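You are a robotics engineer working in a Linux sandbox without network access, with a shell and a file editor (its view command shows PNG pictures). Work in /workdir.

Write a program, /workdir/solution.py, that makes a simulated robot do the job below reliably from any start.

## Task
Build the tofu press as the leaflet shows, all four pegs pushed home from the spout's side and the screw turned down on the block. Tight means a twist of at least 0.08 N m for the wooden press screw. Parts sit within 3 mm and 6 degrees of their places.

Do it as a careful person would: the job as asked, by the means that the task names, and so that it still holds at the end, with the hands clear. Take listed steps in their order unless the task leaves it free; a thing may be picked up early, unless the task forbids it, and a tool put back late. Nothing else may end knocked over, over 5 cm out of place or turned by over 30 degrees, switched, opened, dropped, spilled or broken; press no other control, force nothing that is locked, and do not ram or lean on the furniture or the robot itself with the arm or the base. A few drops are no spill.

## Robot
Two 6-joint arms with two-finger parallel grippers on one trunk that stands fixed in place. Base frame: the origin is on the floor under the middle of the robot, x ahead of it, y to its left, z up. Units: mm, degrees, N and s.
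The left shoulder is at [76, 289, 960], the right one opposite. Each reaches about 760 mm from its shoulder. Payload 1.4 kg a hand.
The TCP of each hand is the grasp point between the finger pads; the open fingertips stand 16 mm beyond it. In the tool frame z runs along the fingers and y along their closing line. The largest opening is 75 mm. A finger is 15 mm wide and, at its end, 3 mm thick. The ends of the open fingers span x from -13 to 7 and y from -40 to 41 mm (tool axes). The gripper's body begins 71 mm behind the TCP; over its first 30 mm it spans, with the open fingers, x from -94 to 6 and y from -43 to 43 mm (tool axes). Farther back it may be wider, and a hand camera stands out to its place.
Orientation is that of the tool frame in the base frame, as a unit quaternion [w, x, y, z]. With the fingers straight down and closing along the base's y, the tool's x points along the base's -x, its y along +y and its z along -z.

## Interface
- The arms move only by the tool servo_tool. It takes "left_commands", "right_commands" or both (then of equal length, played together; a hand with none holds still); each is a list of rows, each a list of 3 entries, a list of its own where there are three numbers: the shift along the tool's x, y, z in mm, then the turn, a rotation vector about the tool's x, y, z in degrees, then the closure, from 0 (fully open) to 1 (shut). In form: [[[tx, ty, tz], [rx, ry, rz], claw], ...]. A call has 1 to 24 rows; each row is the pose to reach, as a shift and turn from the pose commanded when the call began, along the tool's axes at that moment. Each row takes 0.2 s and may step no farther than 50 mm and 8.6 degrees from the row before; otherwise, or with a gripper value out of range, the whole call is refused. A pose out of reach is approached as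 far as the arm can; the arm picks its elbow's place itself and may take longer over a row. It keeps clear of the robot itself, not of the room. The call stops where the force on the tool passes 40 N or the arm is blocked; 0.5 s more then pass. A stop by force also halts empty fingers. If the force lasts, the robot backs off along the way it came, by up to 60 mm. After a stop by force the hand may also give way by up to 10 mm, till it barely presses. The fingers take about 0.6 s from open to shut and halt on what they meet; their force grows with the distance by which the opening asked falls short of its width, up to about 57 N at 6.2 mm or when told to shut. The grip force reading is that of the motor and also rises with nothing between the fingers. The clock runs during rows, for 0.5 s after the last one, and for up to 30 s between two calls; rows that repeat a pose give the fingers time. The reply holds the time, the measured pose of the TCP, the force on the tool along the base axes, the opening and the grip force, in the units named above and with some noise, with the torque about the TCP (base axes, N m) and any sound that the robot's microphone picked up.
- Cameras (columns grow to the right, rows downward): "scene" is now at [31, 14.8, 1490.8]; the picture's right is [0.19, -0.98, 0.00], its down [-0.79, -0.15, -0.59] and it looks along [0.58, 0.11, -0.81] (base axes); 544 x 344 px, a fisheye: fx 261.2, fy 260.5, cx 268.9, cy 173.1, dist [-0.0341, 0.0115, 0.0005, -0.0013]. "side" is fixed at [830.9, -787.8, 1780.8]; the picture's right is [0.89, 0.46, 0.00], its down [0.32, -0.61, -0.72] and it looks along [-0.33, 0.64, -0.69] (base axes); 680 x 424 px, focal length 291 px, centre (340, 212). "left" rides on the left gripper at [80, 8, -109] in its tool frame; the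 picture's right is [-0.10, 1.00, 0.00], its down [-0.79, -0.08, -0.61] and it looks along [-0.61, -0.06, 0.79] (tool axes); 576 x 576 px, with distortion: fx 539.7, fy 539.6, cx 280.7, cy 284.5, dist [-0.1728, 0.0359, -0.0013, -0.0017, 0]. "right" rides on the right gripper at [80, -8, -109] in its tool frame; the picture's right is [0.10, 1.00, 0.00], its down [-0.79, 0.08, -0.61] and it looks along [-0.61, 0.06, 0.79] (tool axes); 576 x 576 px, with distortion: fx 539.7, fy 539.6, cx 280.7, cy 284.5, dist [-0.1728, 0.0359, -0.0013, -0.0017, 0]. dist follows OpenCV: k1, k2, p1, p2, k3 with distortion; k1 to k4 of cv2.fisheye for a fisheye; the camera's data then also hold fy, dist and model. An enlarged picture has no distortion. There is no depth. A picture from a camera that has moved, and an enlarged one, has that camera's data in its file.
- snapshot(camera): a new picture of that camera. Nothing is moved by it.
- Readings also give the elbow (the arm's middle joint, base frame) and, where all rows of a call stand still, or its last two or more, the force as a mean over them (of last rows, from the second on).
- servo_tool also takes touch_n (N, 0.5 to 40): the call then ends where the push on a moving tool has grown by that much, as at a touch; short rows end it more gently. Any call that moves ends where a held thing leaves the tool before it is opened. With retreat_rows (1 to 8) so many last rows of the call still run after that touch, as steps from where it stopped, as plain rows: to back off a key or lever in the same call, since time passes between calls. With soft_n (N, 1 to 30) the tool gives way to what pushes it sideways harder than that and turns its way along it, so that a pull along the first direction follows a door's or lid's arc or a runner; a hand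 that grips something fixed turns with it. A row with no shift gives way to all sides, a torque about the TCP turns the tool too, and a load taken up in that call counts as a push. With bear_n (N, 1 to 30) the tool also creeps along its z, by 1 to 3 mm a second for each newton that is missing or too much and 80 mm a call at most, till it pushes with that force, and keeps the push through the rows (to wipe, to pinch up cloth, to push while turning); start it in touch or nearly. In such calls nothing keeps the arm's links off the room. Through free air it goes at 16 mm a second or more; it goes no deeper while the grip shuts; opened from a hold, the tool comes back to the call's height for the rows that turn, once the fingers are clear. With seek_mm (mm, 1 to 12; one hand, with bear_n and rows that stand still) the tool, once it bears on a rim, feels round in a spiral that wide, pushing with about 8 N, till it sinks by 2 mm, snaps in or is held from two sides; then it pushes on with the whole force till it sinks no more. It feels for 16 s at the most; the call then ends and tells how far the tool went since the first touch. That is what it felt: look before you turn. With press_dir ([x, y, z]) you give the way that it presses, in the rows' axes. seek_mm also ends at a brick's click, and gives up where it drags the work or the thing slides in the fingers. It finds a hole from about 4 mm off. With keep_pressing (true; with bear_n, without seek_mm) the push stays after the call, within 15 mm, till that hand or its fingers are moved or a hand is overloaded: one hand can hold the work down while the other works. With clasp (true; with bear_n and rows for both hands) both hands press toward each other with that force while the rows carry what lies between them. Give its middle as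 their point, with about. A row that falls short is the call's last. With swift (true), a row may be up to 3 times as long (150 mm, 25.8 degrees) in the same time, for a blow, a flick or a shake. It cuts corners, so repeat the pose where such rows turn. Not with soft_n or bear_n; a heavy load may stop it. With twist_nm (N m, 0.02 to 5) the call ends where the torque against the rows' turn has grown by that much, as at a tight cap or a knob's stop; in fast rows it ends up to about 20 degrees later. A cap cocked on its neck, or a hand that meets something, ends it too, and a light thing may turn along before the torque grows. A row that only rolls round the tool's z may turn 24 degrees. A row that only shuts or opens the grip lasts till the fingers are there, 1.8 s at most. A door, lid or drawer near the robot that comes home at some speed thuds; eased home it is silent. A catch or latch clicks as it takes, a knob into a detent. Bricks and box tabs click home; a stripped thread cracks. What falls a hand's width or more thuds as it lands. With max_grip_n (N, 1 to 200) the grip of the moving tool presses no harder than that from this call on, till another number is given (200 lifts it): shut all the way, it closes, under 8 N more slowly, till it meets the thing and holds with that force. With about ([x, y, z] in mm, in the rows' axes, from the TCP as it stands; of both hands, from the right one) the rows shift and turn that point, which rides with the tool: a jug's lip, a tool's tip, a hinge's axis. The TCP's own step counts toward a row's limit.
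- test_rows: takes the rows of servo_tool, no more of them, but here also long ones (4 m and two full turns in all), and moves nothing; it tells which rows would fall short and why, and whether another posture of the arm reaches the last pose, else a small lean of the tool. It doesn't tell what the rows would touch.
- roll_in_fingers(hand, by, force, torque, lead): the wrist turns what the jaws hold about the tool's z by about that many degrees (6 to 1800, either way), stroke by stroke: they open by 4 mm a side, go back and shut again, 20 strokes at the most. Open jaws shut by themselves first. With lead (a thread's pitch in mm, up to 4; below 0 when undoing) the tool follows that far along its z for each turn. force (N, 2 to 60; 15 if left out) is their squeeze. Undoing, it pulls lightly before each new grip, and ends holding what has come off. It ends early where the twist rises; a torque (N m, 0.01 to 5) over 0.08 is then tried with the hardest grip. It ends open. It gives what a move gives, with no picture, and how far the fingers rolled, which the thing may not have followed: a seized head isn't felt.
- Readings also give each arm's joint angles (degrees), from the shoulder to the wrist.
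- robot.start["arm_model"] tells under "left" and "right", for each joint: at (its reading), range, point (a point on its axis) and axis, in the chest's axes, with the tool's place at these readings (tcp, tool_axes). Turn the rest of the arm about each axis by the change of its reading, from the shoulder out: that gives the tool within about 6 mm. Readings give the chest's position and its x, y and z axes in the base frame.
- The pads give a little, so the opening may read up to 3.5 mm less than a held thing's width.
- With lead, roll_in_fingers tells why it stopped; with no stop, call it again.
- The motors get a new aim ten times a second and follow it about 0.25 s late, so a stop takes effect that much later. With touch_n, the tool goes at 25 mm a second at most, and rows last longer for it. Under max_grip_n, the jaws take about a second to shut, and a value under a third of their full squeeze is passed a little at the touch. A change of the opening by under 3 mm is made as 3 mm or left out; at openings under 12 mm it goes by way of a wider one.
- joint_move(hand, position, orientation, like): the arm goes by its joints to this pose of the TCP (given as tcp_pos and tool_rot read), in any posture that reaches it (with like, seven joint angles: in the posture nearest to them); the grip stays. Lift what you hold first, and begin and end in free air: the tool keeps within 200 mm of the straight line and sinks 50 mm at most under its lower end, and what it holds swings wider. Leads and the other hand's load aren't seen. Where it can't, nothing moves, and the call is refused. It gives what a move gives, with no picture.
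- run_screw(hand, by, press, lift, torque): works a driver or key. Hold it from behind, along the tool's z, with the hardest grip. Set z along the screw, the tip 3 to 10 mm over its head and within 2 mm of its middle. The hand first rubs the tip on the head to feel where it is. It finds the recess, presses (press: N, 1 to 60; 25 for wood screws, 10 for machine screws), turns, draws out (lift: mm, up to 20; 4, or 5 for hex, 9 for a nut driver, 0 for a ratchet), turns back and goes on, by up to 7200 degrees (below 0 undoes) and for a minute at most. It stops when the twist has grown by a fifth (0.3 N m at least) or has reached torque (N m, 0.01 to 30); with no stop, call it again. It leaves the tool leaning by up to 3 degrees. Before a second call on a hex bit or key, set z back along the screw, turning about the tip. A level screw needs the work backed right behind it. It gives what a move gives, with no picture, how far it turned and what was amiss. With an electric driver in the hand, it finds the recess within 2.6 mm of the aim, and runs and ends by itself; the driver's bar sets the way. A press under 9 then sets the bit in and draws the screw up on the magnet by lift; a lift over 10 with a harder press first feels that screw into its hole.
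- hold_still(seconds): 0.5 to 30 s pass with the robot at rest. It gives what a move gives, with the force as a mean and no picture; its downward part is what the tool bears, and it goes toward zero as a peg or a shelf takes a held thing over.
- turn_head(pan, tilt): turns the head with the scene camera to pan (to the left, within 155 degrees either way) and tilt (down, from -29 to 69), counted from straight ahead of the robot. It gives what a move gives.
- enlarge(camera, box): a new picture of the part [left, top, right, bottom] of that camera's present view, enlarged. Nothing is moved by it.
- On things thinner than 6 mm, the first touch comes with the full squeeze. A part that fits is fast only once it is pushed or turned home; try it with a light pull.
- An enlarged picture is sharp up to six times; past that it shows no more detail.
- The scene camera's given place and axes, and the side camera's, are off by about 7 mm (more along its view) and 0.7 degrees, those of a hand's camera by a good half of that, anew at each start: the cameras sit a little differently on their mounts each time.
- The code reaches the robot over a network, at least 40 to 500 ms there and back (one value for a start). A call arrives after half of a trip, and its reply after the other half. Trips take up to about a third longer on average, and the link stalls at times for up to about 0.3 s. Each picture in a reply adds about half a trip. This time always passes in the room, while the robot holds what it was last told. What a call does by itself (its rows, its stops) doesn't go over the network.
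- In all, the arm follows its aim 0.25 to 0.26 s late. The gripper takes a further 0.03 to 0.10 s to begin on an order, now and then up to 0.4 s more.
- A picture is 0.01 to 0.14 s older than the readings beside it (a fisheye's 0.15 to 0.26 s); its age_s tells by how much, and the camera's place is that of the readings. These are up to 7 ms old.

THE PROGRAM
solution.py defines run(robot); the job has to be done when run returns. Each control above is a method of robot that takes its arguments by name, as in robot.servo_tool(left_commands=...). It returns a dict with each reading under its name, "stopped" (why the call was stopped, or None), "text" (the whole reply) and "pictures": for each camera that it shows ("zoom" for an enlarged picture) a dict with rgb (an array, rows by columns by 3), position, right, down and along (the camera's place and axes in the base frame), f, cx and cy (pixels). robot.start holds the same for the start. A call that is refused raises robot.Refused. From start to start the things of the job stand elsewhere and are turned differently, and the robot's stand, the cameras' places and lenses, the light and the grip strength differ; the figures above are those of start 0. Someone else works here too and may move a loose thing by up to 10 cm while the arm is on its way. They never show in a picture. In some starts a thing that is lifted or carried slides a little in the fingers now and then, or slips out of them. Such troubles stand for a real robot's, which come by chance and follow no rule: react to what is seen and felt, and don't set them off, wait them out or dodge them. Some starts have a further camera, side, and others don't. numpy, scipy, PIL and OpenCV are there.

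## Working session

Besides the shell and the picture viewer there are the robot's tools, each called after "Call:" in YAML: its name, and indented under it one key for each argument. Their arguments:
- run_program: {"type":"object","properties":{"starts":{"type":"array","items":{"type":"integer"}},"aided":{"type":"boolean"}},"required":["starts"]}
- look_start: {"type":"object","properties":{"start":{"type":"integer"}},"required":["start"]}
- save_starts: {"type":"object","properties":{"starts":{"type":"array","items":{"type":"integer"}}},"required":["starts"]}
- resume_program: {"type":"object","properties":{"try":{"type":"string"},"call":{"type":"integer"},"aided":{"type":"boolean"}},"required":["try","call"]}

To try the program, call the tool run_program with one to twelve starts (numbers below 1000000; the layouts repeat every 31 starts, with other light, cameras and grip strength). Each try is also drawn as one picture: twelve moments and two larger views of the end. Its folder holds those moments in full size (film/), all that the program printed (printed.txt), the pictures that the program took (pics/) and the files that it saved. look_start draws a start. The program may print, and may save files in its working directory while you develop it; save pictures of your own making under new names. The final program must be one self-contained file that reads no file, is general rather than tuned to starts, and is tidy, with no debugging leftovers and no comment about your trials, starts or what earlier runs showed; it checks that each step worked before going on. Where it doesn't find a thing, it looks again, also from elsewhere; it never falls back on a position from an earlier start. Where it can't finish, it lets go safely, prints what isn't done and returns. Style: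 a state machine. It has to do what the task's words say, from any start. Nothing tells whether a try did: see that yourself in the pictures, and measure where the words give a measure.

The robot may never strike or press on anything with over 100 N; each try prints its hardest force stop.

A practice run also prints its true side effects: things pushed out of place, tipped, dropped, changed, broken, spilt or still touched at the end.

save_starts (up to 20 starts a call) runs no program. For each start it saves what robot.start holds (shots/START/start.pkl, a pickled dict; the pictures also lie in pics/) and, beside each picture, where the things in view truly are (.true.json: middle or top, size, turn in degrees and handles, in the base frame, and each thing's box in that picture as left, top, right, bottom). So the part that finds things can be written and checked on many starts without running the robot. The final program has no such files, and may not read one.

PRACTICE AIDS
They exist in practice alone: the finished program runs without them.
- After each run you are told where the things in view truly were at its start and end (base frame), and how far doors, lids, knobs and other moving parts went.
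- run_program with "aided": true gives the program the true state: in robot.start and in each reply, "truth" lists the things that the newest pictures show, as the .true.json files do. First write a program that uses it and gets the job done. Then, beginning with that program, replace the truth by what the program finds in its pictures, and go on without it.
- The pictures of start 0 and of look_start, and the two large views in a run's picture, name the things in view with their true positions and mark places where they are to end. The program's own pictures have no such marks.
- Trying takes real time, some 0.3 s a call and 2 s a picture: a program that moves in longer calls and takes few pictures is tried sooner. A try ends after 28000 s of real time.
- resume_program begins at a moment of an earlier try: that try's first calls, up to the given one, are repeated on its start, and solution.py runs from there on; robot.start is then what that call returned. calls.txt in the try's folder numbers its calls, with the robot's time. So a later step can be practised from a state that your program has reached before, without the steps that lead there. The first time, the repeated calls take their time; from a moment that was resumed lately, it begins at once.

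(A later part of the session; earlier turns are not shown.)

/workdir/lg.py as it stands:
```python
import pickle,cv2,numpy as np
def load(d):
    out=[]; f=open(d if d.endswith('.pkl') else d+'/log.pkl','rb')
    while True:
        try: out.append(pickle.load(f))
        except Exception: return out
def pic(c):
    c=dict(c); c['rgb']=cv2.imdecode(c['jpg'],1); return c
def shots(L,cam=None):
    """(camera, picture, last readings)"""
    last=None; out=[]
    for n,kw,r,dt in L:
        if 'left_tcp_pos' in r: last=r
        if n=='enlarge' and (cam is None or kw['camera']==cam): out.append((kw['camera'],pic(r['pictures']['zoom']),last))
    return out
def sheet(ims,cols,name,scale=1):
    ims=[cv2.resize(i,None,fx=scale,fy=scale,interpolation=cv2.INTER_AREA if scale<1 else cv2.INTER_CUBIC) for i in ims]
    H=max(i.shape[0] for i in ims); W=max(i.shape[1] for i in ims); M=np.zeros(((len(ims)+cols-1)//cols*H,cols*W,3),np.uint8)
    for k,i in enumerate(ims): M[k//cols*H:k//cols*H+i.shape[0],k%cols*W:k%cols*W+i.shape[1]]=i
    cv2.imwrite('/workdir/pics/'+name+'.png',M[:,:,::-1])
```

```bash
cd /workdir; cat src/50_survey*; cat sh.py; cat st.py; cat rp.py | head -80
```

```text
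# ---------------------------------------------------------------- finding things on the table

class Survey:
    """The head's pictures, joined into a plan view of the table, in which parts are searched by colour and outline."""
    NEAR, FAR, HALF = 170, 790, 760
    HUES = {"pale": (53, 90), "honey": (52, 68), "brown": (30, 51), "red": (2, 32)}

    def __init__(self, world, tiles):
        self.world, self.earlier = world, {part: [part.world()] for part in world.known()}
        at, down = np.array(tiles[0]["position"], float), np.c_[-EY, -EX, -EZ]
        f = at[2] - world.table.pose[2, 3]
        view = dict(f=f, cx=self.HALF - at[1], cy=self.FAR - at[0])
        size = (2 * self.HALF, self.FAR - self.NEAR)
        total, weights = 0, 0
        for tile in tiles:
            warp = self._lens(view) @ down.T @ camera_pose(tile)[:3, :3] @ np.linalg.inv(self._lens(tile))
            rows, columns = (np.minimum(np.arange(n), np.arange(n)[::-1]) / n for n in tile["rgb"].shape[:2])
            weight = (np.minimum.outer(rows, columns) * tile["f"] / 500).astype(np.float32) ** 4
            weight = cv2.warpPerspective(weight, warp, size)[..., None]
            total, weights = total + weight * cv2.warpPerspective(tile["rgb"], warp, size), weights + weight
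        eye = world.plan_eye
        eye.pose = inverse(camera_pose(tiles[0])) @ frame(at, down)
        self.picture = Picture(dict(view, rgb=total / (weights + 1e-12)), eye)
        self._colours()
        eye.tones = world.head.tones = eye.tones[:1] + self.picture.tones(self.clearings())

    @staticmethod
    def _lens(data):
        return np.array([[data["f"], 0, data["cx"] - 0.5], [0, data["f"], data["cy"] - 0.5], [0, 0, 1]])

    def _colours(self):
        """Maps of how well each spot has each of the kit's tints, judged against the bare table, the commonest light hue."""
        small = cv2.resize(self.picture.rgb, None, fx=1 / 3, fy=1 / 3, interpolation=cv2.INTER_AREA) + 4
        hue = np.log(small[..., :2] / small[..., 1:])
        hues, lights = hue[40:-50, 60:-60], small[40:-50, 60:-60, 1]
        counts, levels, _ = np.histogram2d(*hues[lights >= np.percentile(lights, 60)].T, 70, [(-0.35, 0.35)] * 2)
        commonest = levels[list(np.unravel_index(cv2.GaussianBlur(counts, (0, 0), 2).argmax(), counts.shape))]
        table = (np.abs(hues - commonest).max(2) < 0.07) & (lights >= np.median(lights))
        hue -= np.median(hues[table], 0)
        light = small[..., 1] / np.median(lights[table])
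        self.bare = cv2.erode(np.uint8((np.linalg.norm(hue, axis=2) < 0.045) & (light > 0.6) & (light < 1.15)), np.ones((3, 3)))
        _, labels, stats, _ = cv2.connectedComponentsWithStats(self.bare)
        patches = np.isin(labels, 1 + np.flatnonzero(stats[1:, 4] > 0.15 * stats[1:, 4].max()))
        self.top = cv2.fillConvexPoly(np.zeros_like(self.bare), cv2.convexHull(cv2.findNonZero(np.uint8(patches))), 1)
        angle, strength = np.degrees(np.arctan2(hue[..., 1], hue[..., 0])), np.linalg.norm(hue, axis=2)
        wood = np.clip((strength - 0.1) / 0.08, 0, 1) * (0.35 + 0.65 * self.top)
        self.tints = {name: wood * np.clip(1 + np.minimum(angle - lo, hi - angle) / 5, 0, 1)
                      for name, (lo, hi) in self.HUES.items()}
        self.tints["red"] = np.maximum(self.tints["red"], (light < 0.4) * (angle < 45) * (hue[..., 0] > 0.08) * self.top)
        self.tints["green"] = np.clip((hue[..., 1] - hue[..., 0] - 0.04) / 0.05, 0, 1) * (hue[..., 0] < 0.02)

    def ground(self, cells, height=0.0):
        """Points at a height over the table that cells (column, row) of the shrunk maps show."""
        picture, eye = self.picture, self.picture.eye.world()
        rays = np.c_[(3 * cells + 1 - picture.centre) / picture.f, np.ones(len(cells))] @ eye[:3, :3].T
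        return eye[:3, 3] + rays * (self.world.table.pose[2, 3] + height - eye[2, 3]) / rays[:, 2:]

    def front(self):
        """Slope and offset of the table's front edge, as x against y."""
        columns = np.flatnonzero(self.top.any(0))
        columns = columns[len(columns) // 4:-len(columns) // 4]
        edge = self.ground(np.c_[columns, len(self.top) - self.top[::-1, columns].argmax(0)])
        return np.polyfit(edge[:, 1], edge[:, 0], 1)

    def outline(self):
        """The corners of the table's top, as far as it is in view."""
        return self.ground(cv2.convexHull(cv2.findNonZero(self.top))[:, 0])[:, :2].astype(np.float32)

    def clearings(self):
        """Points all over the bare part of the table."""
        return self.ground(3 * np.argwhere(cv2.erode(self.bare * self.top, np.ones((9, 9)))[::3, ::3])[:, ::-1])

    def _area(self, body):
        mask = np.zeros(self.top.shape, np.uint8)
        for lo, hi in body.shape.hull:
            corners = carry(body.world(), np.array(list(itertools.product(*zip(lo - 1.5, hi + 1.5)))))
            cells = np.round((self.picture.project(corners)[0] - 1) / 3).astype(np.int32)
            cv2.fillConvexPoly(mask, cv2.convexHull(cells), 1)
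        return mask

    def _unexplained(self, part):
        """The map of a part's tint, faded where known things account for it."""
        tint = self.tints[part.shape.tint]
        for body in self.world.known() + [self.world.leaflet]:
            if body.shape.tint != "green" and part not in body.chain():
                tint = tint * (1 - self._area(body) * {"paper": 1, "honey": 0.8}.get(body.shape.tint, 0.6))
        return tint.astype(np.float32)

    def _spots(self, part, tint):
        """Where a part's middle may be: on a grid, near its tint and over the table."""
        _, width, size = np.sort(part.shape.hi - part.shape.lo) / 3
        near, around = (cv2.blur(tint * self.top, (int(span),) * 2) for span in (min(width, 60), size))
        cells = np.argwhere((near > 0.22) & (around * size > 0.2 * width))[:, ::-1]
        cells = cells[(cells % (1 if width < 10 else 2) == 0).all(1)]
        return cells[cells[:, 0] > self.top.shape[1] / 2] if part.name == "right tray" else (
            cells[cells[:, 0] < self.top.shape[1] / 2] if part.name == "left tray" else cells)

    def _matches(self, part, tint, R, spots):
        """How well the part, resting in this attitude, fits the picture at each of some spots near each other."""
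        T = part.kind.resting(R, spots.mean(0))
        rows = part.shape.outline(carry(inverse(T), self.picture.eye.world()[:3, 3]))
        rows = rows[::len(rows) // 150 + 1]
        outward = rows[:, 6:9] + rows[:, 9:12]
        seen = ~part.shape.hides(carry(inverse(T), self.picture.eye.world()[:3, 3]), rows[:, :3] + 0.25 * outward)
        rows, outward = rows[seen], outward[seen]
        pixel, depth = self.picture.project(carry(T, rows[:, :3]))
        along, out = (self.picture.project(carry(T, rows[:, :3] + 0.1 * v))[0] - pixel for v in (rows[:, 3:6], outward))
        normal = unit(np.c_[-along[:, 1], along[:, 0]])
        normal *= np.sign((normal * out).sum(1, keepdims=True))
        layer = np.round(np.arctan2(normal[:, 1], normal[:, 0]) * 8 / np.pi).astype(int) % 8
        slides = self.picture.project(spots)[0] - self.picture.project(spots.mean(0))[0]
        cells = np.float32((pixel + slides[:, None] * (depth.max() / depth)[:, None] + 0.5) / 3)
        maps, score = self.picture.oriented(), 0
        for image, step, weight, plane in ((maps, 0, 1.2, layer), (tint, -1, 0.7, 0), (tint, 1.6, -0.35 * rows[:, 12], 0)):
            x, y = np.moveaxis((cells + np.float32(step * normal)).astype(np.int32), -1, 0)
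            flat = (plane * tint.shape[0] + np.clip(y, 0, tint.shape[0] - 1)) * tint.shape[1] + np.clip(x, 0, tint.shape[1] - 1)
            score = score + (image.ravel()[flat] * weight).mean(1)
        return score

    def _guesses(self, part, tint, attitudes, count, propped):
        cells, found = self._spots(part, tint), []
        patch = (cells // (70, 110)) @ (1, 100)
        for group in (cells[patch == key] for key in np.unique(patch)):
            for R in attitudes:
                spots = self.ground(group, np.ptp(part.shape.corners @ R[2]) / 2 + 5 + 6 * propped)
                spots[:, 2] = self.world.level(spots, part) + 6 * propped
                scores = self._matches(part, tint, R, spots)
                found += [(scores[k], R, spots[k]) for k in np.argsort(-scores)[:6]]
        found.sort(key=lambda entry: -entry[0])
        guesses = []
        for _, R, spot in found[:300]:
            T, sight = part.kind.resting(R, spot), self.picture.eye.world()[:3, 3] - spot
            T = shifted(T, self.world.perch(part, T) * sight / sight[2])
            if all(part.kind.apart(T, other) > 14 for other in guesses) and self.world.overlap(part, T) < 5 + 20 * propped:
                guesses.append(T)
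                if len(guesses) == count:
                    break
        return guesses

    def worth(self, part, others):
        """How well the picture bears out a part where it is believed to be, from 0 to 1."""
        marks = Marks(self.picture, [part], others)
        if len(marks.point) < 8:
            return 0.0
        offsets, likely = self.picture.edges_near(marks, 4)
        edges = (likely * np.exp(-0.5 * (offsets / 1.3) ** 2)).max(1)
        inside = (marks.pixel - 3 * marks.normal - 1) / 3
        tint = sample(self.tints[part.shape.tint].astype(np.float32), inside[:, :1], inside[:, 1:])[:, 0]
        return float((edges * (0.15 + 0.85 * tint)).sum() / (len(edges) + 4))

    def _settle(self, part, guess, others, rough, propped=False):
        """Fit a part to the picture from a guess; one that is propped up may be anywhere along the line of sight."""
        if propped:
            part.put(guess, np.zeros(6), self.world.table)
            part.shake([3, 3, 3, 7, 7, 7])
            part.loosen(14 * np.append(unit(self.picture.eye.world()[:3, 3] - part.middle), 0 * EZ)[:, None])
        else:
            self.world.lay(part, guess, 4, 5)
        fit = Fit(self.world.belief, self.picture, [part], others)
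        if rough:
            fit.search([part], 2.0)
        fit.refine([5, 3.5] * rough + [2.2, 1.5, 1.5])
        fit.keep()

    def polish(self, tray):
        """A tray's rim has several edges side by side: try it a little to each side and keep the best fit."""
        belief, others, tried = self.world.belief, [body for body in self.world.known() if body is not tray], []
        before = belief.save()
        for x, y in itertools.product((0, -3.5, 3.5, -7, 7), repeat=2):
            self._settle(tray, shifted(tray.world(), (x, y, 0)), others, False)
            tried.append((self.worth(tray, others), belief.save()))
            belief.restore(before)
        belief.restore(max(tried, key=lambda entry: entry[0])[1])

    def _tried(self, part, attitudes, count, propped=False):
        """Some likely poses, each with its worth and with how much of the part's tint it covers.

        Bare table counts against a tray; being near the place where it was last seen counts for any part.
        """
        belief, others, tried = self.world.belief, self.world.known(), []
        before, tint, earlier = belief.save(), self._unexplained(part), self.earlier.get(part, [])
        guesses = self._guesses(part, tint, attitudes, count, propped) + earlier
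        tint -= 2.5 * self.bare * (part in self.world.trays)
        for guess in guesses:
            self._settle(part, guess, others, True, propped)
            worth = self.worth(part, others) - 0.07 * propped + 0.06 * any(part.kind.apart(part.world(), T) < 18 for T in earlier)
            worth *= self.world.overlap(part, part.world()) < 4 + 8 * propped
            tried.append((worth, max((self._area(part) * tint).sum(), 1), part.world(), propped))
            belief.restore(before)
        return tried

    def find(self, part, fallen):
        """Look for a part as it usually lies, in any steady attitude, and propped up if it may have fallen."""
        kind = part.kind
        usual = [R for R in kind.attitudes if R[2] @ kind.attitudes[0][2] > 0.9]
        tried = self._tried(part, usual, 4)
        if max([0] + [entry[0] for entry in tried]) < 0.66 and len(usual) < len(kind.attitudes):
            tried += self._tried(part, kind.attitudes, 10)
        if fallen and max([0] + [entry[0] for entry in tried]) < 0.72:
            tried += self._tried(part, kind.leanings, 14, True)
        worth, _, pose, propped = max(tried, key=lambda entry: entry[0] * entry[1] ** 0.4, default=(0, 0, None, False))
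        if worth > (0.15 if part in self.world.trays else 0.36):
            self._settle(part, pose, self.world.known(), False, propped)
            part.known = True
import sys,cv2,lg
d=sys.argv[1]; cols=int(sys.argv[2]); sc=float(sys.argv[3])
import glob
ims=[cv2.imread(sorted(glob.glob('runs/%s/ov/%04d*.jpg'%(d,int(n))))[0])[:,:,::-1] for n in sys.argv[4:]]
ims=[cv2.resize(i,None,fx=576/i.shape[0],fy=576/i.shape[0],interpolation=cv2.INTER_AREA) for i in ims]
lg.sheet(ims,cols,'m',sc)
# compact story of a run: one line per move
import sys,re
for d in sys.argv[1:]:
    print('==',d); line=''; t0=0
    for l in open('runs/%s/dev.txt'%d):
        w=l.split()
        if len(w)<3 or not w[0].isdigit(): continue
        k=w[2]; nums=lambda s:[float(x) for x in re.findall(r'-?\d+\.\d*',s)]
        if k=='PLAN' or k in('RAKE','PUSH_HOME','TIGHTEN','RECOVER','FINISH'):
            if line: print(line[:260])
            line='%s %ds '%(w[0],float(w[1]))+(re.sub(r'\[.*\] step','',' '.join(w[3:])).replace(' board','').replace('cost ','').replace('None None 0','aside') if k=='PLAN' else k)+':'
            ax=0 if 'peg' in l else 2
        elif k in('PRESS','ENTER','PECK'): line+=' %s%.0f'%({'PRESS':'','ENTER':'e','PECK':'p'}[k],abs(nums(l.split('rel')[1])[ax]))
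        elif k=='WITHDRAW': line+=' W'
        elif k=='SEATED': line+=' OK'+re.search(r'\[.*?\]',l).group(0).replace('  ',' ')
        elif k=='TROUBLE:': line+=' !!'+' '.join(w[3:])[:70]
        elif k in('SOUND','STOPPED','REFUSED'): line+=' '+k
    print(line[:260])
# replay helper: rp.load(dir, n) -> world, arm, args, kwargs, with a robot that hands out the logged pictures
import devprog, pickle, glob
from devprog import *
import lg
class Rep:
    class Refused(Exception): pass
    def __init__(s,d):
        s.L={e[2]['n']:e for e in lg.load(d)}; s.n=0
        st=min(s.L); s.start=dict(s.L[st][2])
    def enlarge(s,**k):
        s.n+=1; return dict(pictures=dict(zoom=lg.pic(s.L[s.n][2]['pictures']['zoom'])))
_R={}
def look_at(d,n):
    r=_R.setdefault(d,None) or Rep(d); _R[d]=r; r.n=n-1
    return loads(open('%s/ck/l%04d.pkl'%(d,n),'rb').read(),r)
def job_at(d,n):
    r=_R.setdefault(d,None) or Rep(d); _R[d]=r; r.n=n
    return loads(open(sorted(glob.glob('%s/ck/j%04d_*.pkl'%(d,n)))[0],'rb').read(),r)
```

```bash
cd /workdir; awk '$1>=140 && $1<=215' runs/025_start137/dev.txt | cut -c1-220 | head -150
```

```text
 140  272.5     move l 7 err [-0.6  1.  -0.2] [-0.1  0.1 -0. ]  bias [ 0.  -0.1  0.1 -0.1  0.1  0. ] F [ 2.8 -0.8 -0.1]  w 31.9
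 141  273.9   jaws (0,) -> 11.3 hand [ 0.1 -0.2 -0.1][ 0. -0.  0.]
 142  276.0     move l 5 err [-0.2 -0.1  1.8] [-0.1 -0.2 -0. ]  bias [ 0.   0.  -0.1 -0.   0.1  0. ] F [-0.1 -1.2 -0.7]  w 11.0
 143  276.0   look left 0.5s left:53 end:67 screw:68 peg:57 peg:58 hand [ 0.2 -0.3  0.4][ 0.2  0.3 -0.2] | end b[1.7 0.2 3.2][ 0.9 -2.8  0.4]
 143  276.0 FIT
 145  283.9     move l 24 err [-0.1 -0.3 -2. ] [ 0.1 -0.  -0. ]  bias [-0.  -0.  -0.2  0.1  0.1  0. ] F [ 0.3 -0.5 -0.9]  w 11.0
 146  283.9   look left 0.2s left:86 right:65 base:88 uprig:86 long:81 end:74 end:58 hand [ 1.9  0.4 -0.3][-0.1 -0.2  0.3] | end b[ 2.6 -0.   0.3][ 0.1  1.7 -0.3]
 147  286.1     move l 2 err [0.6 0.1 1. ] [0.  0.2 0.1]  bias [ 0.  -0.1  0.1 -0.2  0.1  0. ] F [ 3.  -1.5  2.9]  w 11.0
 148  286.1   look left 0.2s left:87 right:67 base:88 long:82 end:74 end:60 hand [ 1.3  1.  -0.4][ 0.  -0.1  0.1] | 
 149  286.1   look head 0.5s left:83 base:77 long:76 long:90 end:71 end!33  | 
 149  286.1   OBSERVE rel [ 1.1 -1.8 65.8] [-12.1   0.4   0.3] tips [ 1.  -1.6 64.1]
 149  286.1   ALIGN rel [ 1.1 -1.8 65.8] [-12.1   0.4   0.3] tips [ 1.  -1.6 64.1]
 150  291.8     move l 15 err [ 0.  -1.3 15. ] [-1.2 -0.7 -0.3]  bias [ 0.  -0.1  0.1 -0.2  0.1  0. ] F [ 0.9 -1.4  2.5]  w 11.0
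 150  291.8   ENTER rel [ 0.1 -3.3 67.3] [-1.2 -0.7 -0.4] tips [ 0.1 -3.8 68. ]
 151  293.3     move l 2 err [1.2 0.1 7.7] [-0.9 -0.3  0.2] push [-0.  0. -0.] bias [ 0.  -0.1  0.1 -0.2  0.1  0. ] F [-1.6  0.5  2. ]  w 11.0
 151  293.3   PRESS rel [ 1.5 -0.7 66.9] [-0.9 -0.3  0.2] tips [ 1.5 -0.5 67.3]
 152  293.3   look left 0.2s left:87 right:81 base:84 long:73 long:98 end:68 hand [-0.4 -2.3  0.5][-0.2 -0.1 -0.3] | 
 153  293.3   look head 0.8s left:85 base:80 long:77 long:88 end:79 end!33  | 
 153  293.3   OBSERVE rel [ 0.  -3.2 67.1] [-1.3  0.3  0.1] tips [-0.  -3.1 66.6]
 154  298.7     move l 11 err [-1.7 -4.5  1.7] [-0.7  0.1 -0.2] push [-0.   0.  -1.6] bias [ 0.  -0.1  0.1 -0.2  0.1  0. ] F [ 0.3 -0.2  6.3]  w 11.0
 154  298.7   PRESS rel [-1.5 -4.8 66.3] [-0.7  0.1 -0.1] tips [-1.5 -5.  66.1]
 155  302.4     move l 13 err [ -5.5   3.7 -18.8] [2.  1.8 0.2] push [-0.   0.  -2.6] bias [ 0.  -0.1  0.1 -0.2  0.1  0. ] F [ 4.  -2.1  0.9]  w 11.0
 155  302.4   PRESS rel [-7.1  5.7 44.9] [2.  1.9 0.2] tips [-7.1  6.  42.8]
 156  303.8     move l 2 err [-0.5  2.5  0.7] [0.1 0.1 0.1] push [-0.  0. -0.] bias [ 0.  -0.1  0.1 -0.2  0.1  0. ] F [ 2.9 -2.3  0.8]  w 11.0
 156  303.8   PRESS rel [-0.5  2.8 39. ] [0.1 0.1 0.2] tips [-0.5  3.  39. ]
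 157  305.2     move l 2 err [-2.3 -0.   2.9] [0.2 0.1 0.1] push [-0.  0. -0.] bias [ 0.  -0.1  0.1 -0.2  0.1  0. ] F [-3.   1.6  3.2]  w 11.0
 157  305.2   PRESS rel [-2.4  0.1 36.9] [0.2 0.1 0.1] tips [-2.4  0.2 36.9]
 158  305.2   look left 0.2s left:83 base:59 long:47 long:56 end:52 hand [-0.2  1.2  0.3][ 0.  -0.2  0. ] | end b[ 0.5 -0.  -0.5][ 0.   0.9 -0.3]
 159  305.2   look head 0.9s left:88 base:81 long:30 long!37 end:67 end!17  | 
 159  305.2   OBSERVE rel [-3.3  1.6 37.5] [0.1 0.9 0.3] tips [-3.3  2.  36.4]
 160  310.6     move l 11 err [-4.1  0.1 -1. ] [ 0.7  1.1 -0.3] push [-0.   0.  -1.6] bias [ 0.  -0.1  0.1 -0.2  0.1  0. ] F [ 2.1 -1.5  6.4]  w 11.0
 160  310.6   PRESS rel [-5.   0.3 34.6] [ 0.7  1.1 -0.3] tips [-5.  -0.1 33.4]
 161  310.6   look left 0.3s left:85 base:83 long:70 long!7 end:57 hand [ 1.3 -0.1  0.1][-0.2  0.1  0.1] | 
 162  310.6   look head 0.7s left:88 base:81 long:79 long!13 end:67 end!23  | 
 162  310.6   OBSERVE rel [-4.2  0.3 34.9] [ 0.4  1.6 -0.1] tips [-4.2  0.1 33. ]
 163  315.2     move l 8 err [ 0.9  0.5 13.3] [-0.7 -0.4 -0. ] push [-0.  0. -0.] bias [ 0.  -0.1  0.1 -0.2  0.1  0. ] F [-0.8 -1.3  4.4]  w 11.0
 163  315.2   PRESS rel [-0.4  2.4 36.6] [-0.6 -0.4 -0.1] tips [-0.4  2.3 37. ]
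 164  317.9     move l 8 err [ 0.7 -2.8 14.3] [-0.5 -1.  -0.2] push [-0.  0. -0.] bias [ 0.  -0.1  0.1 -0.2  0.1  0. ] F [ 1.6 -0.5  4.2]  w 11.0
 164  317.9   PRESS rel [ 0.6 -0.8 37.6] [-0.5 -1.  -0.2] tips [ 0.6 -1.  38.8]
 165  320.6     move l 8 err [ 3.3 -0.5 14.1] [-0.9 -0.9  0.1] push [-0.  0. -0.] bias [ 0.  -0.1  0.1 -0.2  0.1  0. ] F [ 2.4 -1.3  3.8]  w 11.0
 165  320.6   PRESS rel [ 1.8  0.8 37.5] [-0.9 -1.   0.1] tips [ 1.8  0.9 38.6]
 166  323.2     move l 8 err [ 1.3 -2.9 14.5] [-0.7 -1.3 -0.2] push [-0.  0. -0.] bias [ 0.  -0.1  0.1 -0.2  0.1  0. ] F [ 2.8 -1.9  4.6]  w 11.0
 166  323.2   PRESS rel [ 0.5 -1.2 37.8] [-0.7 -1.3 -0.2] tips [ 0.5 -1.5 39.4]
 167  323.2   look left 0.2s left:87 base:83 long:75 long:83 end:65 hand [ 0.9  1.  -0.9][-0.1  0.1  0.1] | 
 168  323.2   look head 0.8s left:89 base:84 long:81 long:73 end:83 end!27  | 
 168  323.2   OBSERVE rel [ 0.9 -0.1 37.1] [-0.9 -1.  -0.2] tips [ 0.9 -0.3 38.2]
 169  327.9     move l 8 err [ 3.4 -1.8 14.7] [-0.3 -1.6 -0.1] push [-0.  0. -0.] bias [ 0.  -0.1  0.1 -0.2  0.1  0. ] F [ 2.5 -0.5  4.5]  w 11.0
 169  327.9   PRESS rel [-0.  -0.5 38.1] [-0.2 -1.6 -0.1] tips [-0.  -0.7 40. ]
 170  330.6     move l 8 err [ 3.1  0.5 13.9] [-0.5 -0.8 -0. ] push [-0.  0. -0.] bias [ 0.  -0.1  0.1 -0.2  0.1  0. ] F [ 1.3 -1.6  4. ]  w 11.0
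 170  330.6   PRESS rel [ 1.7  1.6 37.3] [-0.5 -0.9 -0.1] tips [ 1.7  1.6 38.3]
 171  333.3     move l 8 err [ 2.9 -2.  14.3] [-1.  -1.4 -0.2] push [-0.  0. -0.] bias [ 0.  -0.1  0.1 -0.2  0.1  0. ] F [ 2.3 -1.2  4.3]  w 11.0
 171  333.3   PRESS rel [-0.1 -1.  37.7] [-0.9 -1.4 -0.2] tips [-0.1 -1.2 39.4]
 172  335.9     move l 8 err [ 4.1 -0.3 14.4] [-0.8 -0.8  0.1] push [-0.  0. -0.] bias [ 0.  -0.1  0.1 -0.2  0.1  0. ] F [ 3.1 -0.8  4.3]  w 11.0
 172  335.9   PRESS rel [ 1.3  1.5 37.8] [-0.7 -0.9  0.1] tips [ 1.3  1.6 38.8]
 173  335.9   look left 0.2s left:87 base:84 long:76 long:83 end:62 hand [-0.4 -1.6 -0.9][-0.1 -0.  -0.2] | 
 174  335.9   look head 0.6s left:89 base:83 long:77 long:72 end:84 end!13  | 
 174  335.9   OBSERVE rel [ 0.5 -0.  37.1] [-0.8 -0.7 -0.2] tips [ 0.5 -0.2 37.8]
 175  340.5     move l 8 err [ 3.7 -3.3 14.8] [-0.9 -1.6 -0.1] push [-0.  0. -0.] bias [ 0.  -0.1  0.1 -0.2  0.1  0. ] F [ 2.5 -1.1  4.5]  w 11.0
 175  340.5   PRESS rel [-1.5 -1.1 38.3] [-0.8 -1.6  0. ] tips [-1.5 -1.1 40.2]
 176  343.4     move l 9 err [ 2.6 -0.6 13.9] [-0.9 -0.6 -0.2] push [-0.  0. -0.] bias [ 0.  -0.1  0.1 -0.2  0.1  0. ] F [ 1.7 -1.   3.7]  w 11.0
 176  343.4   PRESS rel [ 0.9  1.  37.4] [-0.9 -0.6 -0.2] tips [ 0.9  0.8 38. ]
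 177  346.1     move l 8 err [ 4.1 -2.8 15.1] [-0.9 -1.8 -0.1] push [-0.  0. -0.] bias [ 0.  -0.1  0.1 -0.2  0.1  0. ] F [ 3.3 -2.2  2.8]  w 11.0
 177  346.1   PRESS rel [-1.6 -1.2 38.4] [-0.9 -1.8 -0.1] tips [-1.6 -1.3 40.6]
 178  348.9     move l 9 err [ 1.6 -0.8 13.7] [-0.8 -0.5 -0.2] push [-0.  0. -0.] bias [ 0.  -0.1  0.1 -0.2  0.1  0. ] F [ 1.8 -1.1  3.8]  w 11.0
 178  348.9   PRESS rel [ 0.3  0.9 37.2] [-0.8 -0.5 -0.2] tips [ 0.3  0.6 37.7]
 179  348.9   look left 0.2s left:87 base:83 long:76 long:82 end:65 hand [-0.1 -0.9 -0.3][-0.1 -0.  -0.1] | 
 180  348.9   look head 0.3s left:90 base:83 long:79 long:74 end:85 end!35  | 
 180  348.9   OBSERVE rel [ 0.1 -0.1 37. ] [-1.  -0.6 -0.3] tips [ 0.1 -0.4 37.6]
 181  353.0     move l 8 err [ 3.5 -2.7 15.1] [-0.9 -1.8 -0.1] push [-0.  0. -0.] bias [ 0.  -0.1  0.1 -0.2  0.1  0. ] F [ 2.6 -1.5  4.5]  w 11.0
 181  353.0   PRESS rel [-1.9 -1.3 38.4] [-0.9 -1.8 -0.1] tips [-2.  -1.4 40.5]
 182  355.9     move l 9 err [ 2.2 -0.6 14.3] [-1.  -0.7 -0.3] push [-0.  0. -0.] bias [ 0.  -0.1  0.1 -0.2  0.1  0. ] F [ 1.7 -2.5  4.7]  w 11.0
 182  355.9   PRESS rel [ 2.6  0.8 37.7] [-1.  -0.7 -0.2] tips [ 2.6  0.5 38.5]
 183  358.9     move l 9 err [ 6.2 -2.8 15.3] [-0.8 -1.9 -0.1] push [-0.  0. -0.] bias [ 0.  -0.1  0.1 -0.2  0.1  0. ] F [ 2.6 -1.5  4.9]  w 11.0
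 183  358.9   PRESS rel [-0.7 -1.4 38.6] [-0.7 -1.9 -0.1] tips [-0.7 -1.5 40.9]
 184  361.8     move l 9 err [ 2.9 -0.7 14. ] [-1.1 -1.  -0.2] push [-0.  0. -0.] bias [ 0.  -0.1  0.1 -0.2  0.1  0. ] F [ 1.6 -1.9  4.8]  w 11.0
 184  361.8   PRESS rel [ 2.6  0.9 37.4] [-1.1 -1.1 -0.2] tips [ 2.6  0.7 38.6]
 185  361.8   look left 0.3s left:86 base:84 long:76 long:84 end:66 hand [-0.2 -1.  -0.1][-0.1  0.2 -0.2] | 
 186  361.8   look head 0.2s left:90 base:84 long:71 long:83 end:80 end:44  | 
 186  361.8   OBSERVE rel [ 2.5 -0.1 37.3] [-1.3 -1.  -0.3] tips [ 2.5 -0.4 38.3]
 186  361.8   CROSS rel [ 2.5 -0.1 37.3] [-1.3 -1.  -0.3] tips [ 2.5 -0.4 38.3]
 187  365.5     move l 6 err [ 0.  -0.3  2.3] [-0.2 -0.4  0.1]  bias [ 0.  -0.1  0.1 -0.2  0.1  0. ] F [-2.1  1.2 -1. ]  w 11.0
 187  365.5   WITHDRAW rel [ 0.8  0.  65.4] [-0.2 -0.5  0.2] tips [ 0.7  0.2 65.9]
 188  367.5     move l 5 err [ 0.7  1.6 -0.8] [ 0.9 -0.3  0. ]  bias [-0.  -0.2  0.1 -0.3 -0.2  0.1] F [ 1.6  0.3 -0.6]  w 11.0
 189  367.5   look left 0.2s left:88 right:72 base:87 long:82 end:81 end:64 hand [ 0.5  0.7 -0.9][0.1 0.  0.1] | 
 190  367.5   look head 0.6s left:91 base:79 long:77 long:85 end:79 end!25  | 
 190  367.5   OBSERVE rel [ 1.3  0.5 63.3] [-11.   -0.2   0.1] tips [ 1.3  0.5 62.5]
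 191  370.7     move l 1 err [-0.6  2.1 -2. ] [ 0.9  0.  -0. ]  bias [-0.  -0.2  0.1 -0.4 -0.4  0.2] F [ 0.3  0.6 -1.1]  w 11.0
 192  371.9     move l 1 err [ 0.5  2.8 -1.9] [ 0.6 -0.   0.2]  bias [ 0.  -0.3  0.1 -0.4 -0.6  0.2] F [ 0.  -0.2 -0.6]  w 11.0
 193  373.2     move l 1 err [ 0.   2.6 -0.8] [ 0.3 -0.2  0. ]  bias [ 0.1 -0.2 -0.1 -0.3 -0.7  0.3] F [1.2 0.2 0.3]  w 11.0
 194  374.4     move l 1 err [-1.5  1.6 -1. ] [ 0.4  0.2 -0.1]  bias [ 0.1 -0.1 -0.3 -0.3 -0.8  0.4] F [-1.2  0.7 -0.3]  w 11.0
 194  374.4   ALIGN rel [-1.8 -1.1 64.2] [-11.6   0.2  -0.1] tips [-1.8 -1.4 62.7]
 195  378.5     move l 15 err [ 0.2 -0.8  2.5] [-0.4 -0.1 -0.2]  bias [ 0.1 -0.1 -0.3 -0.3 -0.8  0.4] F [ 0.   0.9 -1.7]  w 11.0
 195  378.5   ENTER rel [ 0.1 -1.3 55. ] [-0.5 -0.  -0.2] tips [ 0.2 -1.6 55. ]
 196  379.9     move l 2 err [-1.  -0.6 -1.9] [-0.4 -0.1  0.2] push [-0.  0. -0.] bias [ 0.1 -0.1 -0.3 -0.3 -0.8  0.4] F [0.4 0.  1. ]  w 11.0
 196  379.9   PRESS rel [-0.9 -1.  44.2] [-0.4 -0.1  0.2] tips [-0.9 -0.8 44.2]
 197  381.6     move l 3 err [-0.9  0.1  1.8] [-0.3 -0.1  0.2] push [-0.  0. -0.] bias [ 0.1 -0.1 -0.3 -0.3 -0.8  0.4] F [-3.   3.3  1.1]  w 11.0
 197  381.6   PRESS rel [-0.8 -0.2 35.8] [-0.3 -0.1  0.2] tips [-0.8  0.1 35.9]
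 198  381.6   look left 0.2s left:86 base:80 long:76 long:83 end:56 hand [1.4 0.3 0.9][-0.1  0.   0.1] | 
 199  381.6   look head 0.8s left:91 base:82 long:87 long:83 end:73 end!23  | 
 199  381.6   OBSERVE rel [ 0.5  0.2 36.8] [-0.4 -0.   0.3] tips [ 0.4  0.6 36.8]
 200  386.3     move l 8 err [ 3.3 -2.4 15.5] [-0.9 -1.4 -0. ] push [-0.  0. -0.] bias [ 0.1 -0.1 -0.3 -0.3 -0.8  0.4] F [ 2.5 -1.   4.3]  w 11.0
 200  386.3   PRESS rel [-0.5 -1.1 38.6] [-0.9 -1.4 -0.1] tips [-0.5 -1.2 40.2]
 201  388.9     move l 8 err [ 1.8 -3.6 14.7] [-1.4 -1.  -0.2] push [-0.  0. -0.] bias [ 0.1 -0.1 -0.3 -0.3 -0.8  0.4] F [1.4 0.2 2.7]  w 11.0
 201  388.9   PRESS rel [-1.8 -1.8 38.1] [-1.4 -1.  -0.2] tips [-1.7 -2.1 39.1]
 202  391.7     move l 8 err [ 2.2 -3.3 15. ] [-1.1 -1.2 -0. ] push [-0.  0. -0.] bias [ 0.1 -0.1 -0.3 -0.3 -0.8  0.4] F [ 1.9 -0.8  4. ]  w 11.0
 202  391.7   PRESS rel [-1.1 -1.1 38.3] [-1.1 -1.2 -0. ] tips [-1.1 -1.2 39.7]
 203  394.6     move l 9 err [ 1.2 -4.  14.6] [-1.3 -1.  -0.2] push [-0.  0. -0.] bias [ 0.1 -0.1 -0.3 -0.3 -0.8  0.4] F [ 2.9 -1.3  3.6]  w 11.0
 203  394.6   PRESS rel [-0.2 -1.1 37.9] [-1.3 -1.  -0.2] tips [-0.2 -1.3 39. ]
 204  394.6   look left 0.2s left:87 base:83 long:76 long:81 end:66 hand [ 0.7  0.9 -0.6][0.1 0.2 0.1] | 
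 205  394.6   look head 0.2s left:91 base:83 long:71 long:73 end:78 end:43  | 
 205  394.6   OBSERVE rel [ 0.3 -0.1 37.3] [-1.3 -0.8 -0.1] tips [ 0.3 -0.2 38.1]
 206  398.7     move l 8 err [ 2.6 -3.8 14.5] [-1.3 -1.1  0.1] push [-0.  0. -0.] bias [ 0.1 -0.1 -0.3 -0.3 -0.8  0.4] F [ 1.4 -0.2  3.6]  w 11.0
 206  398.7   PRESS rel [-1.  -0.5 37.9] [-1.3 -1.1  0. ] tips [-1.1 -0.5 39.1]
 207  401.6     move l 9 err [ 2.3 -3.7 14.5] [-1.2 -1.1  0. ] push [-0.  0. -0.] bias [ 0.1 -0.1 -0.3 -0.3 -0.8  0.4] F [ 2.4 -0.6  2.5]  w 11.0
 207  401.6   PRESS rel [ 1.9 -0.6 37.9] [-1.2 -1.1  0. ] tips [ 1.9 -0.5 39.2]
 208  404.2     move l 8 err [ 3.8 -3.4 14.5] [-1.5 -1.6  0.1] push [-0.  0. -0.] bias [ 0.1 -0.1 -0.3 -0.3 -0.8  0.4] F [0.7 0.2 2.6]  w 11.0
 208  404.2   PRESS rel [ 1.5 -0.2 37.8] [-1.4 -1.6  0. ] tips [ 1.5 -0.1 39.6]
 209  406.9     move l 8 err [ 3.7 -4.8 14.5] [-1.4 -1.4 -0.1] push [-0.  0. -0.] bias [ 0.1 -0.1 -0.3 -0.3 -0.8  0.4] F [ 3.5 -1.7  3.3]  w 11.0
 209  406.9   PRESS rel [ 1.1 -0.6 37.9] [-1.4 -1.4 -0.1] tips [ 1.1 -0.6 39.4]
 210  406.9   look left 0.3s left:84 base:79 long:74 long:67 end:70 hand [ 1.5  0.7 -0.5][-0.   0.2  0.1] | 
 211  406.9   look head 0.2s left:91 base:82 long:68 long:73 end:73 end:47  | 
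 211  406.9   OBSERVE rel [ 2.2  0.  37.2] [-1.5 -0.9  0.2] tips [ 2.1  0.3 38.2]
 212  411.1     move l 8 err [ 3.5 -4.7 14.7] [-1.2 -1.8 -0.2] push [-0.  0. -0.] bias [ 0.1 -0.1 -0.3 -0.3 -0.8  0.4] F [ 1.8 -1.   3.7]  w 11.0
 212  411.1   PRESS rel [-2.7 -0.7 38.1] [-1.2 -1.9 -0.2] tips [-2.8 -1.  40.3]
 213  414.0     move l 9 err [ 1.1 -5.3 13.9] [-1.8 -0.7 -0.1] push [-0.  0. -0.] bias [ 0.1 -0.1 -0.3 -0.3 -0.8  0.4] F [ 1.7 -1.4  2.6]  w 11.0
 213  414.0   PRESS rel [-0.4 -1.4 37.3] [-1.8 -0.8 -0.1] tips [-0.4 -1.5 38.1]
 214  416.7     move l 8 err [ 2.6 -5.4 14.2] [-1.6 -1.4 -0.2] push [-0.  0. -0.] bias [ 0.1 -0.1 -0.3 -0.3 -0.8  0.4] F [ 2.4 -0.5  3.4]  w 11.0
 214  416.7   PRESS rel [-2.4 -0.5 37.5] [-1.5 -1.4 -0.2] tips [-2.4 -0.7 39.1]
 215  419.7     move l 10 err [ 4.7 -3.  14.4] [-1.4 -1.2  0.2] push [-0.  0. -0.] bias [ 0.1 -0.1 -0.3 -0.3 -0.8  0.4] F [ 2.7 -2.   4.1]  w 11.0
 215  419.7   PRESS rel [ 5.8  2.1 37.8] [-1.4 -1.3  0.2] tips [ 5.8  2.3 39.2]
```

```bash
cd /workdir; python3 sh.py 025_start137 4 0.75 148 149 152 158 159 161 162 167; python3 st.py 025_start137 | head -20
```

```text
== 025_start137
21 54s block left 2.7 w45  aside:
38 93s base left 1.9 w49  aside:
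52 122s long left 1.3 w17  0 (1, -1) 0: e1 0 OK[ 0. -0.1 0.5]
79 165s long left 1.6 w17  1 (1, -1) 0: e1 1 OK[ 0. -0.2 0.2]
103 205s end left 2.8 w12  2 (1, 1) 0: e54 42 29 31 24 18 7 1 OK[ 0.5 -0.4 0.4]
134 259s end left 0.3 w12  3 (1, 1) 0: e67 67 66 45 39 37 35 37 38 38 38 38 37 38 38 38 37 38 37 38 38 39 37 W e55 44 36 39 38 38 38 38 38 38 38 38 37 38 38 39 38 38 38 W e55 46 36 38 38 38 38 38 37 38 38 38 37 38 37 38 37 38 37 W e54 45 36 38 37 38 37 38 37 3
298 577s RECOVER: !!the end board is not where it was expected
301 584s RECOVER: !!something lies where the end board was to be laid
307 602s RECOVER:
317 611s end left 3.7 w60  aside:
335 659s end left 1.1 w12  2 (1, 1) 0: e54 42 30 20 18 9 0 OK[-0. -2.1 0.3] !!no end board is found
371 731s RECOVER: !!the end board is out of reach
377 731s RECOVER:
383 731s end left 5.0 w60  aside: !!the left hand has met something on its way to the end board
390 843s RECOVER:
399 852s end left 5.1 w60  aside: !!the left hand has missed the end board
407 914s RECOVER:
417 924s end left 7.6 w60  aside: !!the left hand has met something on its way to the end board
423 980s RECOVER:
```

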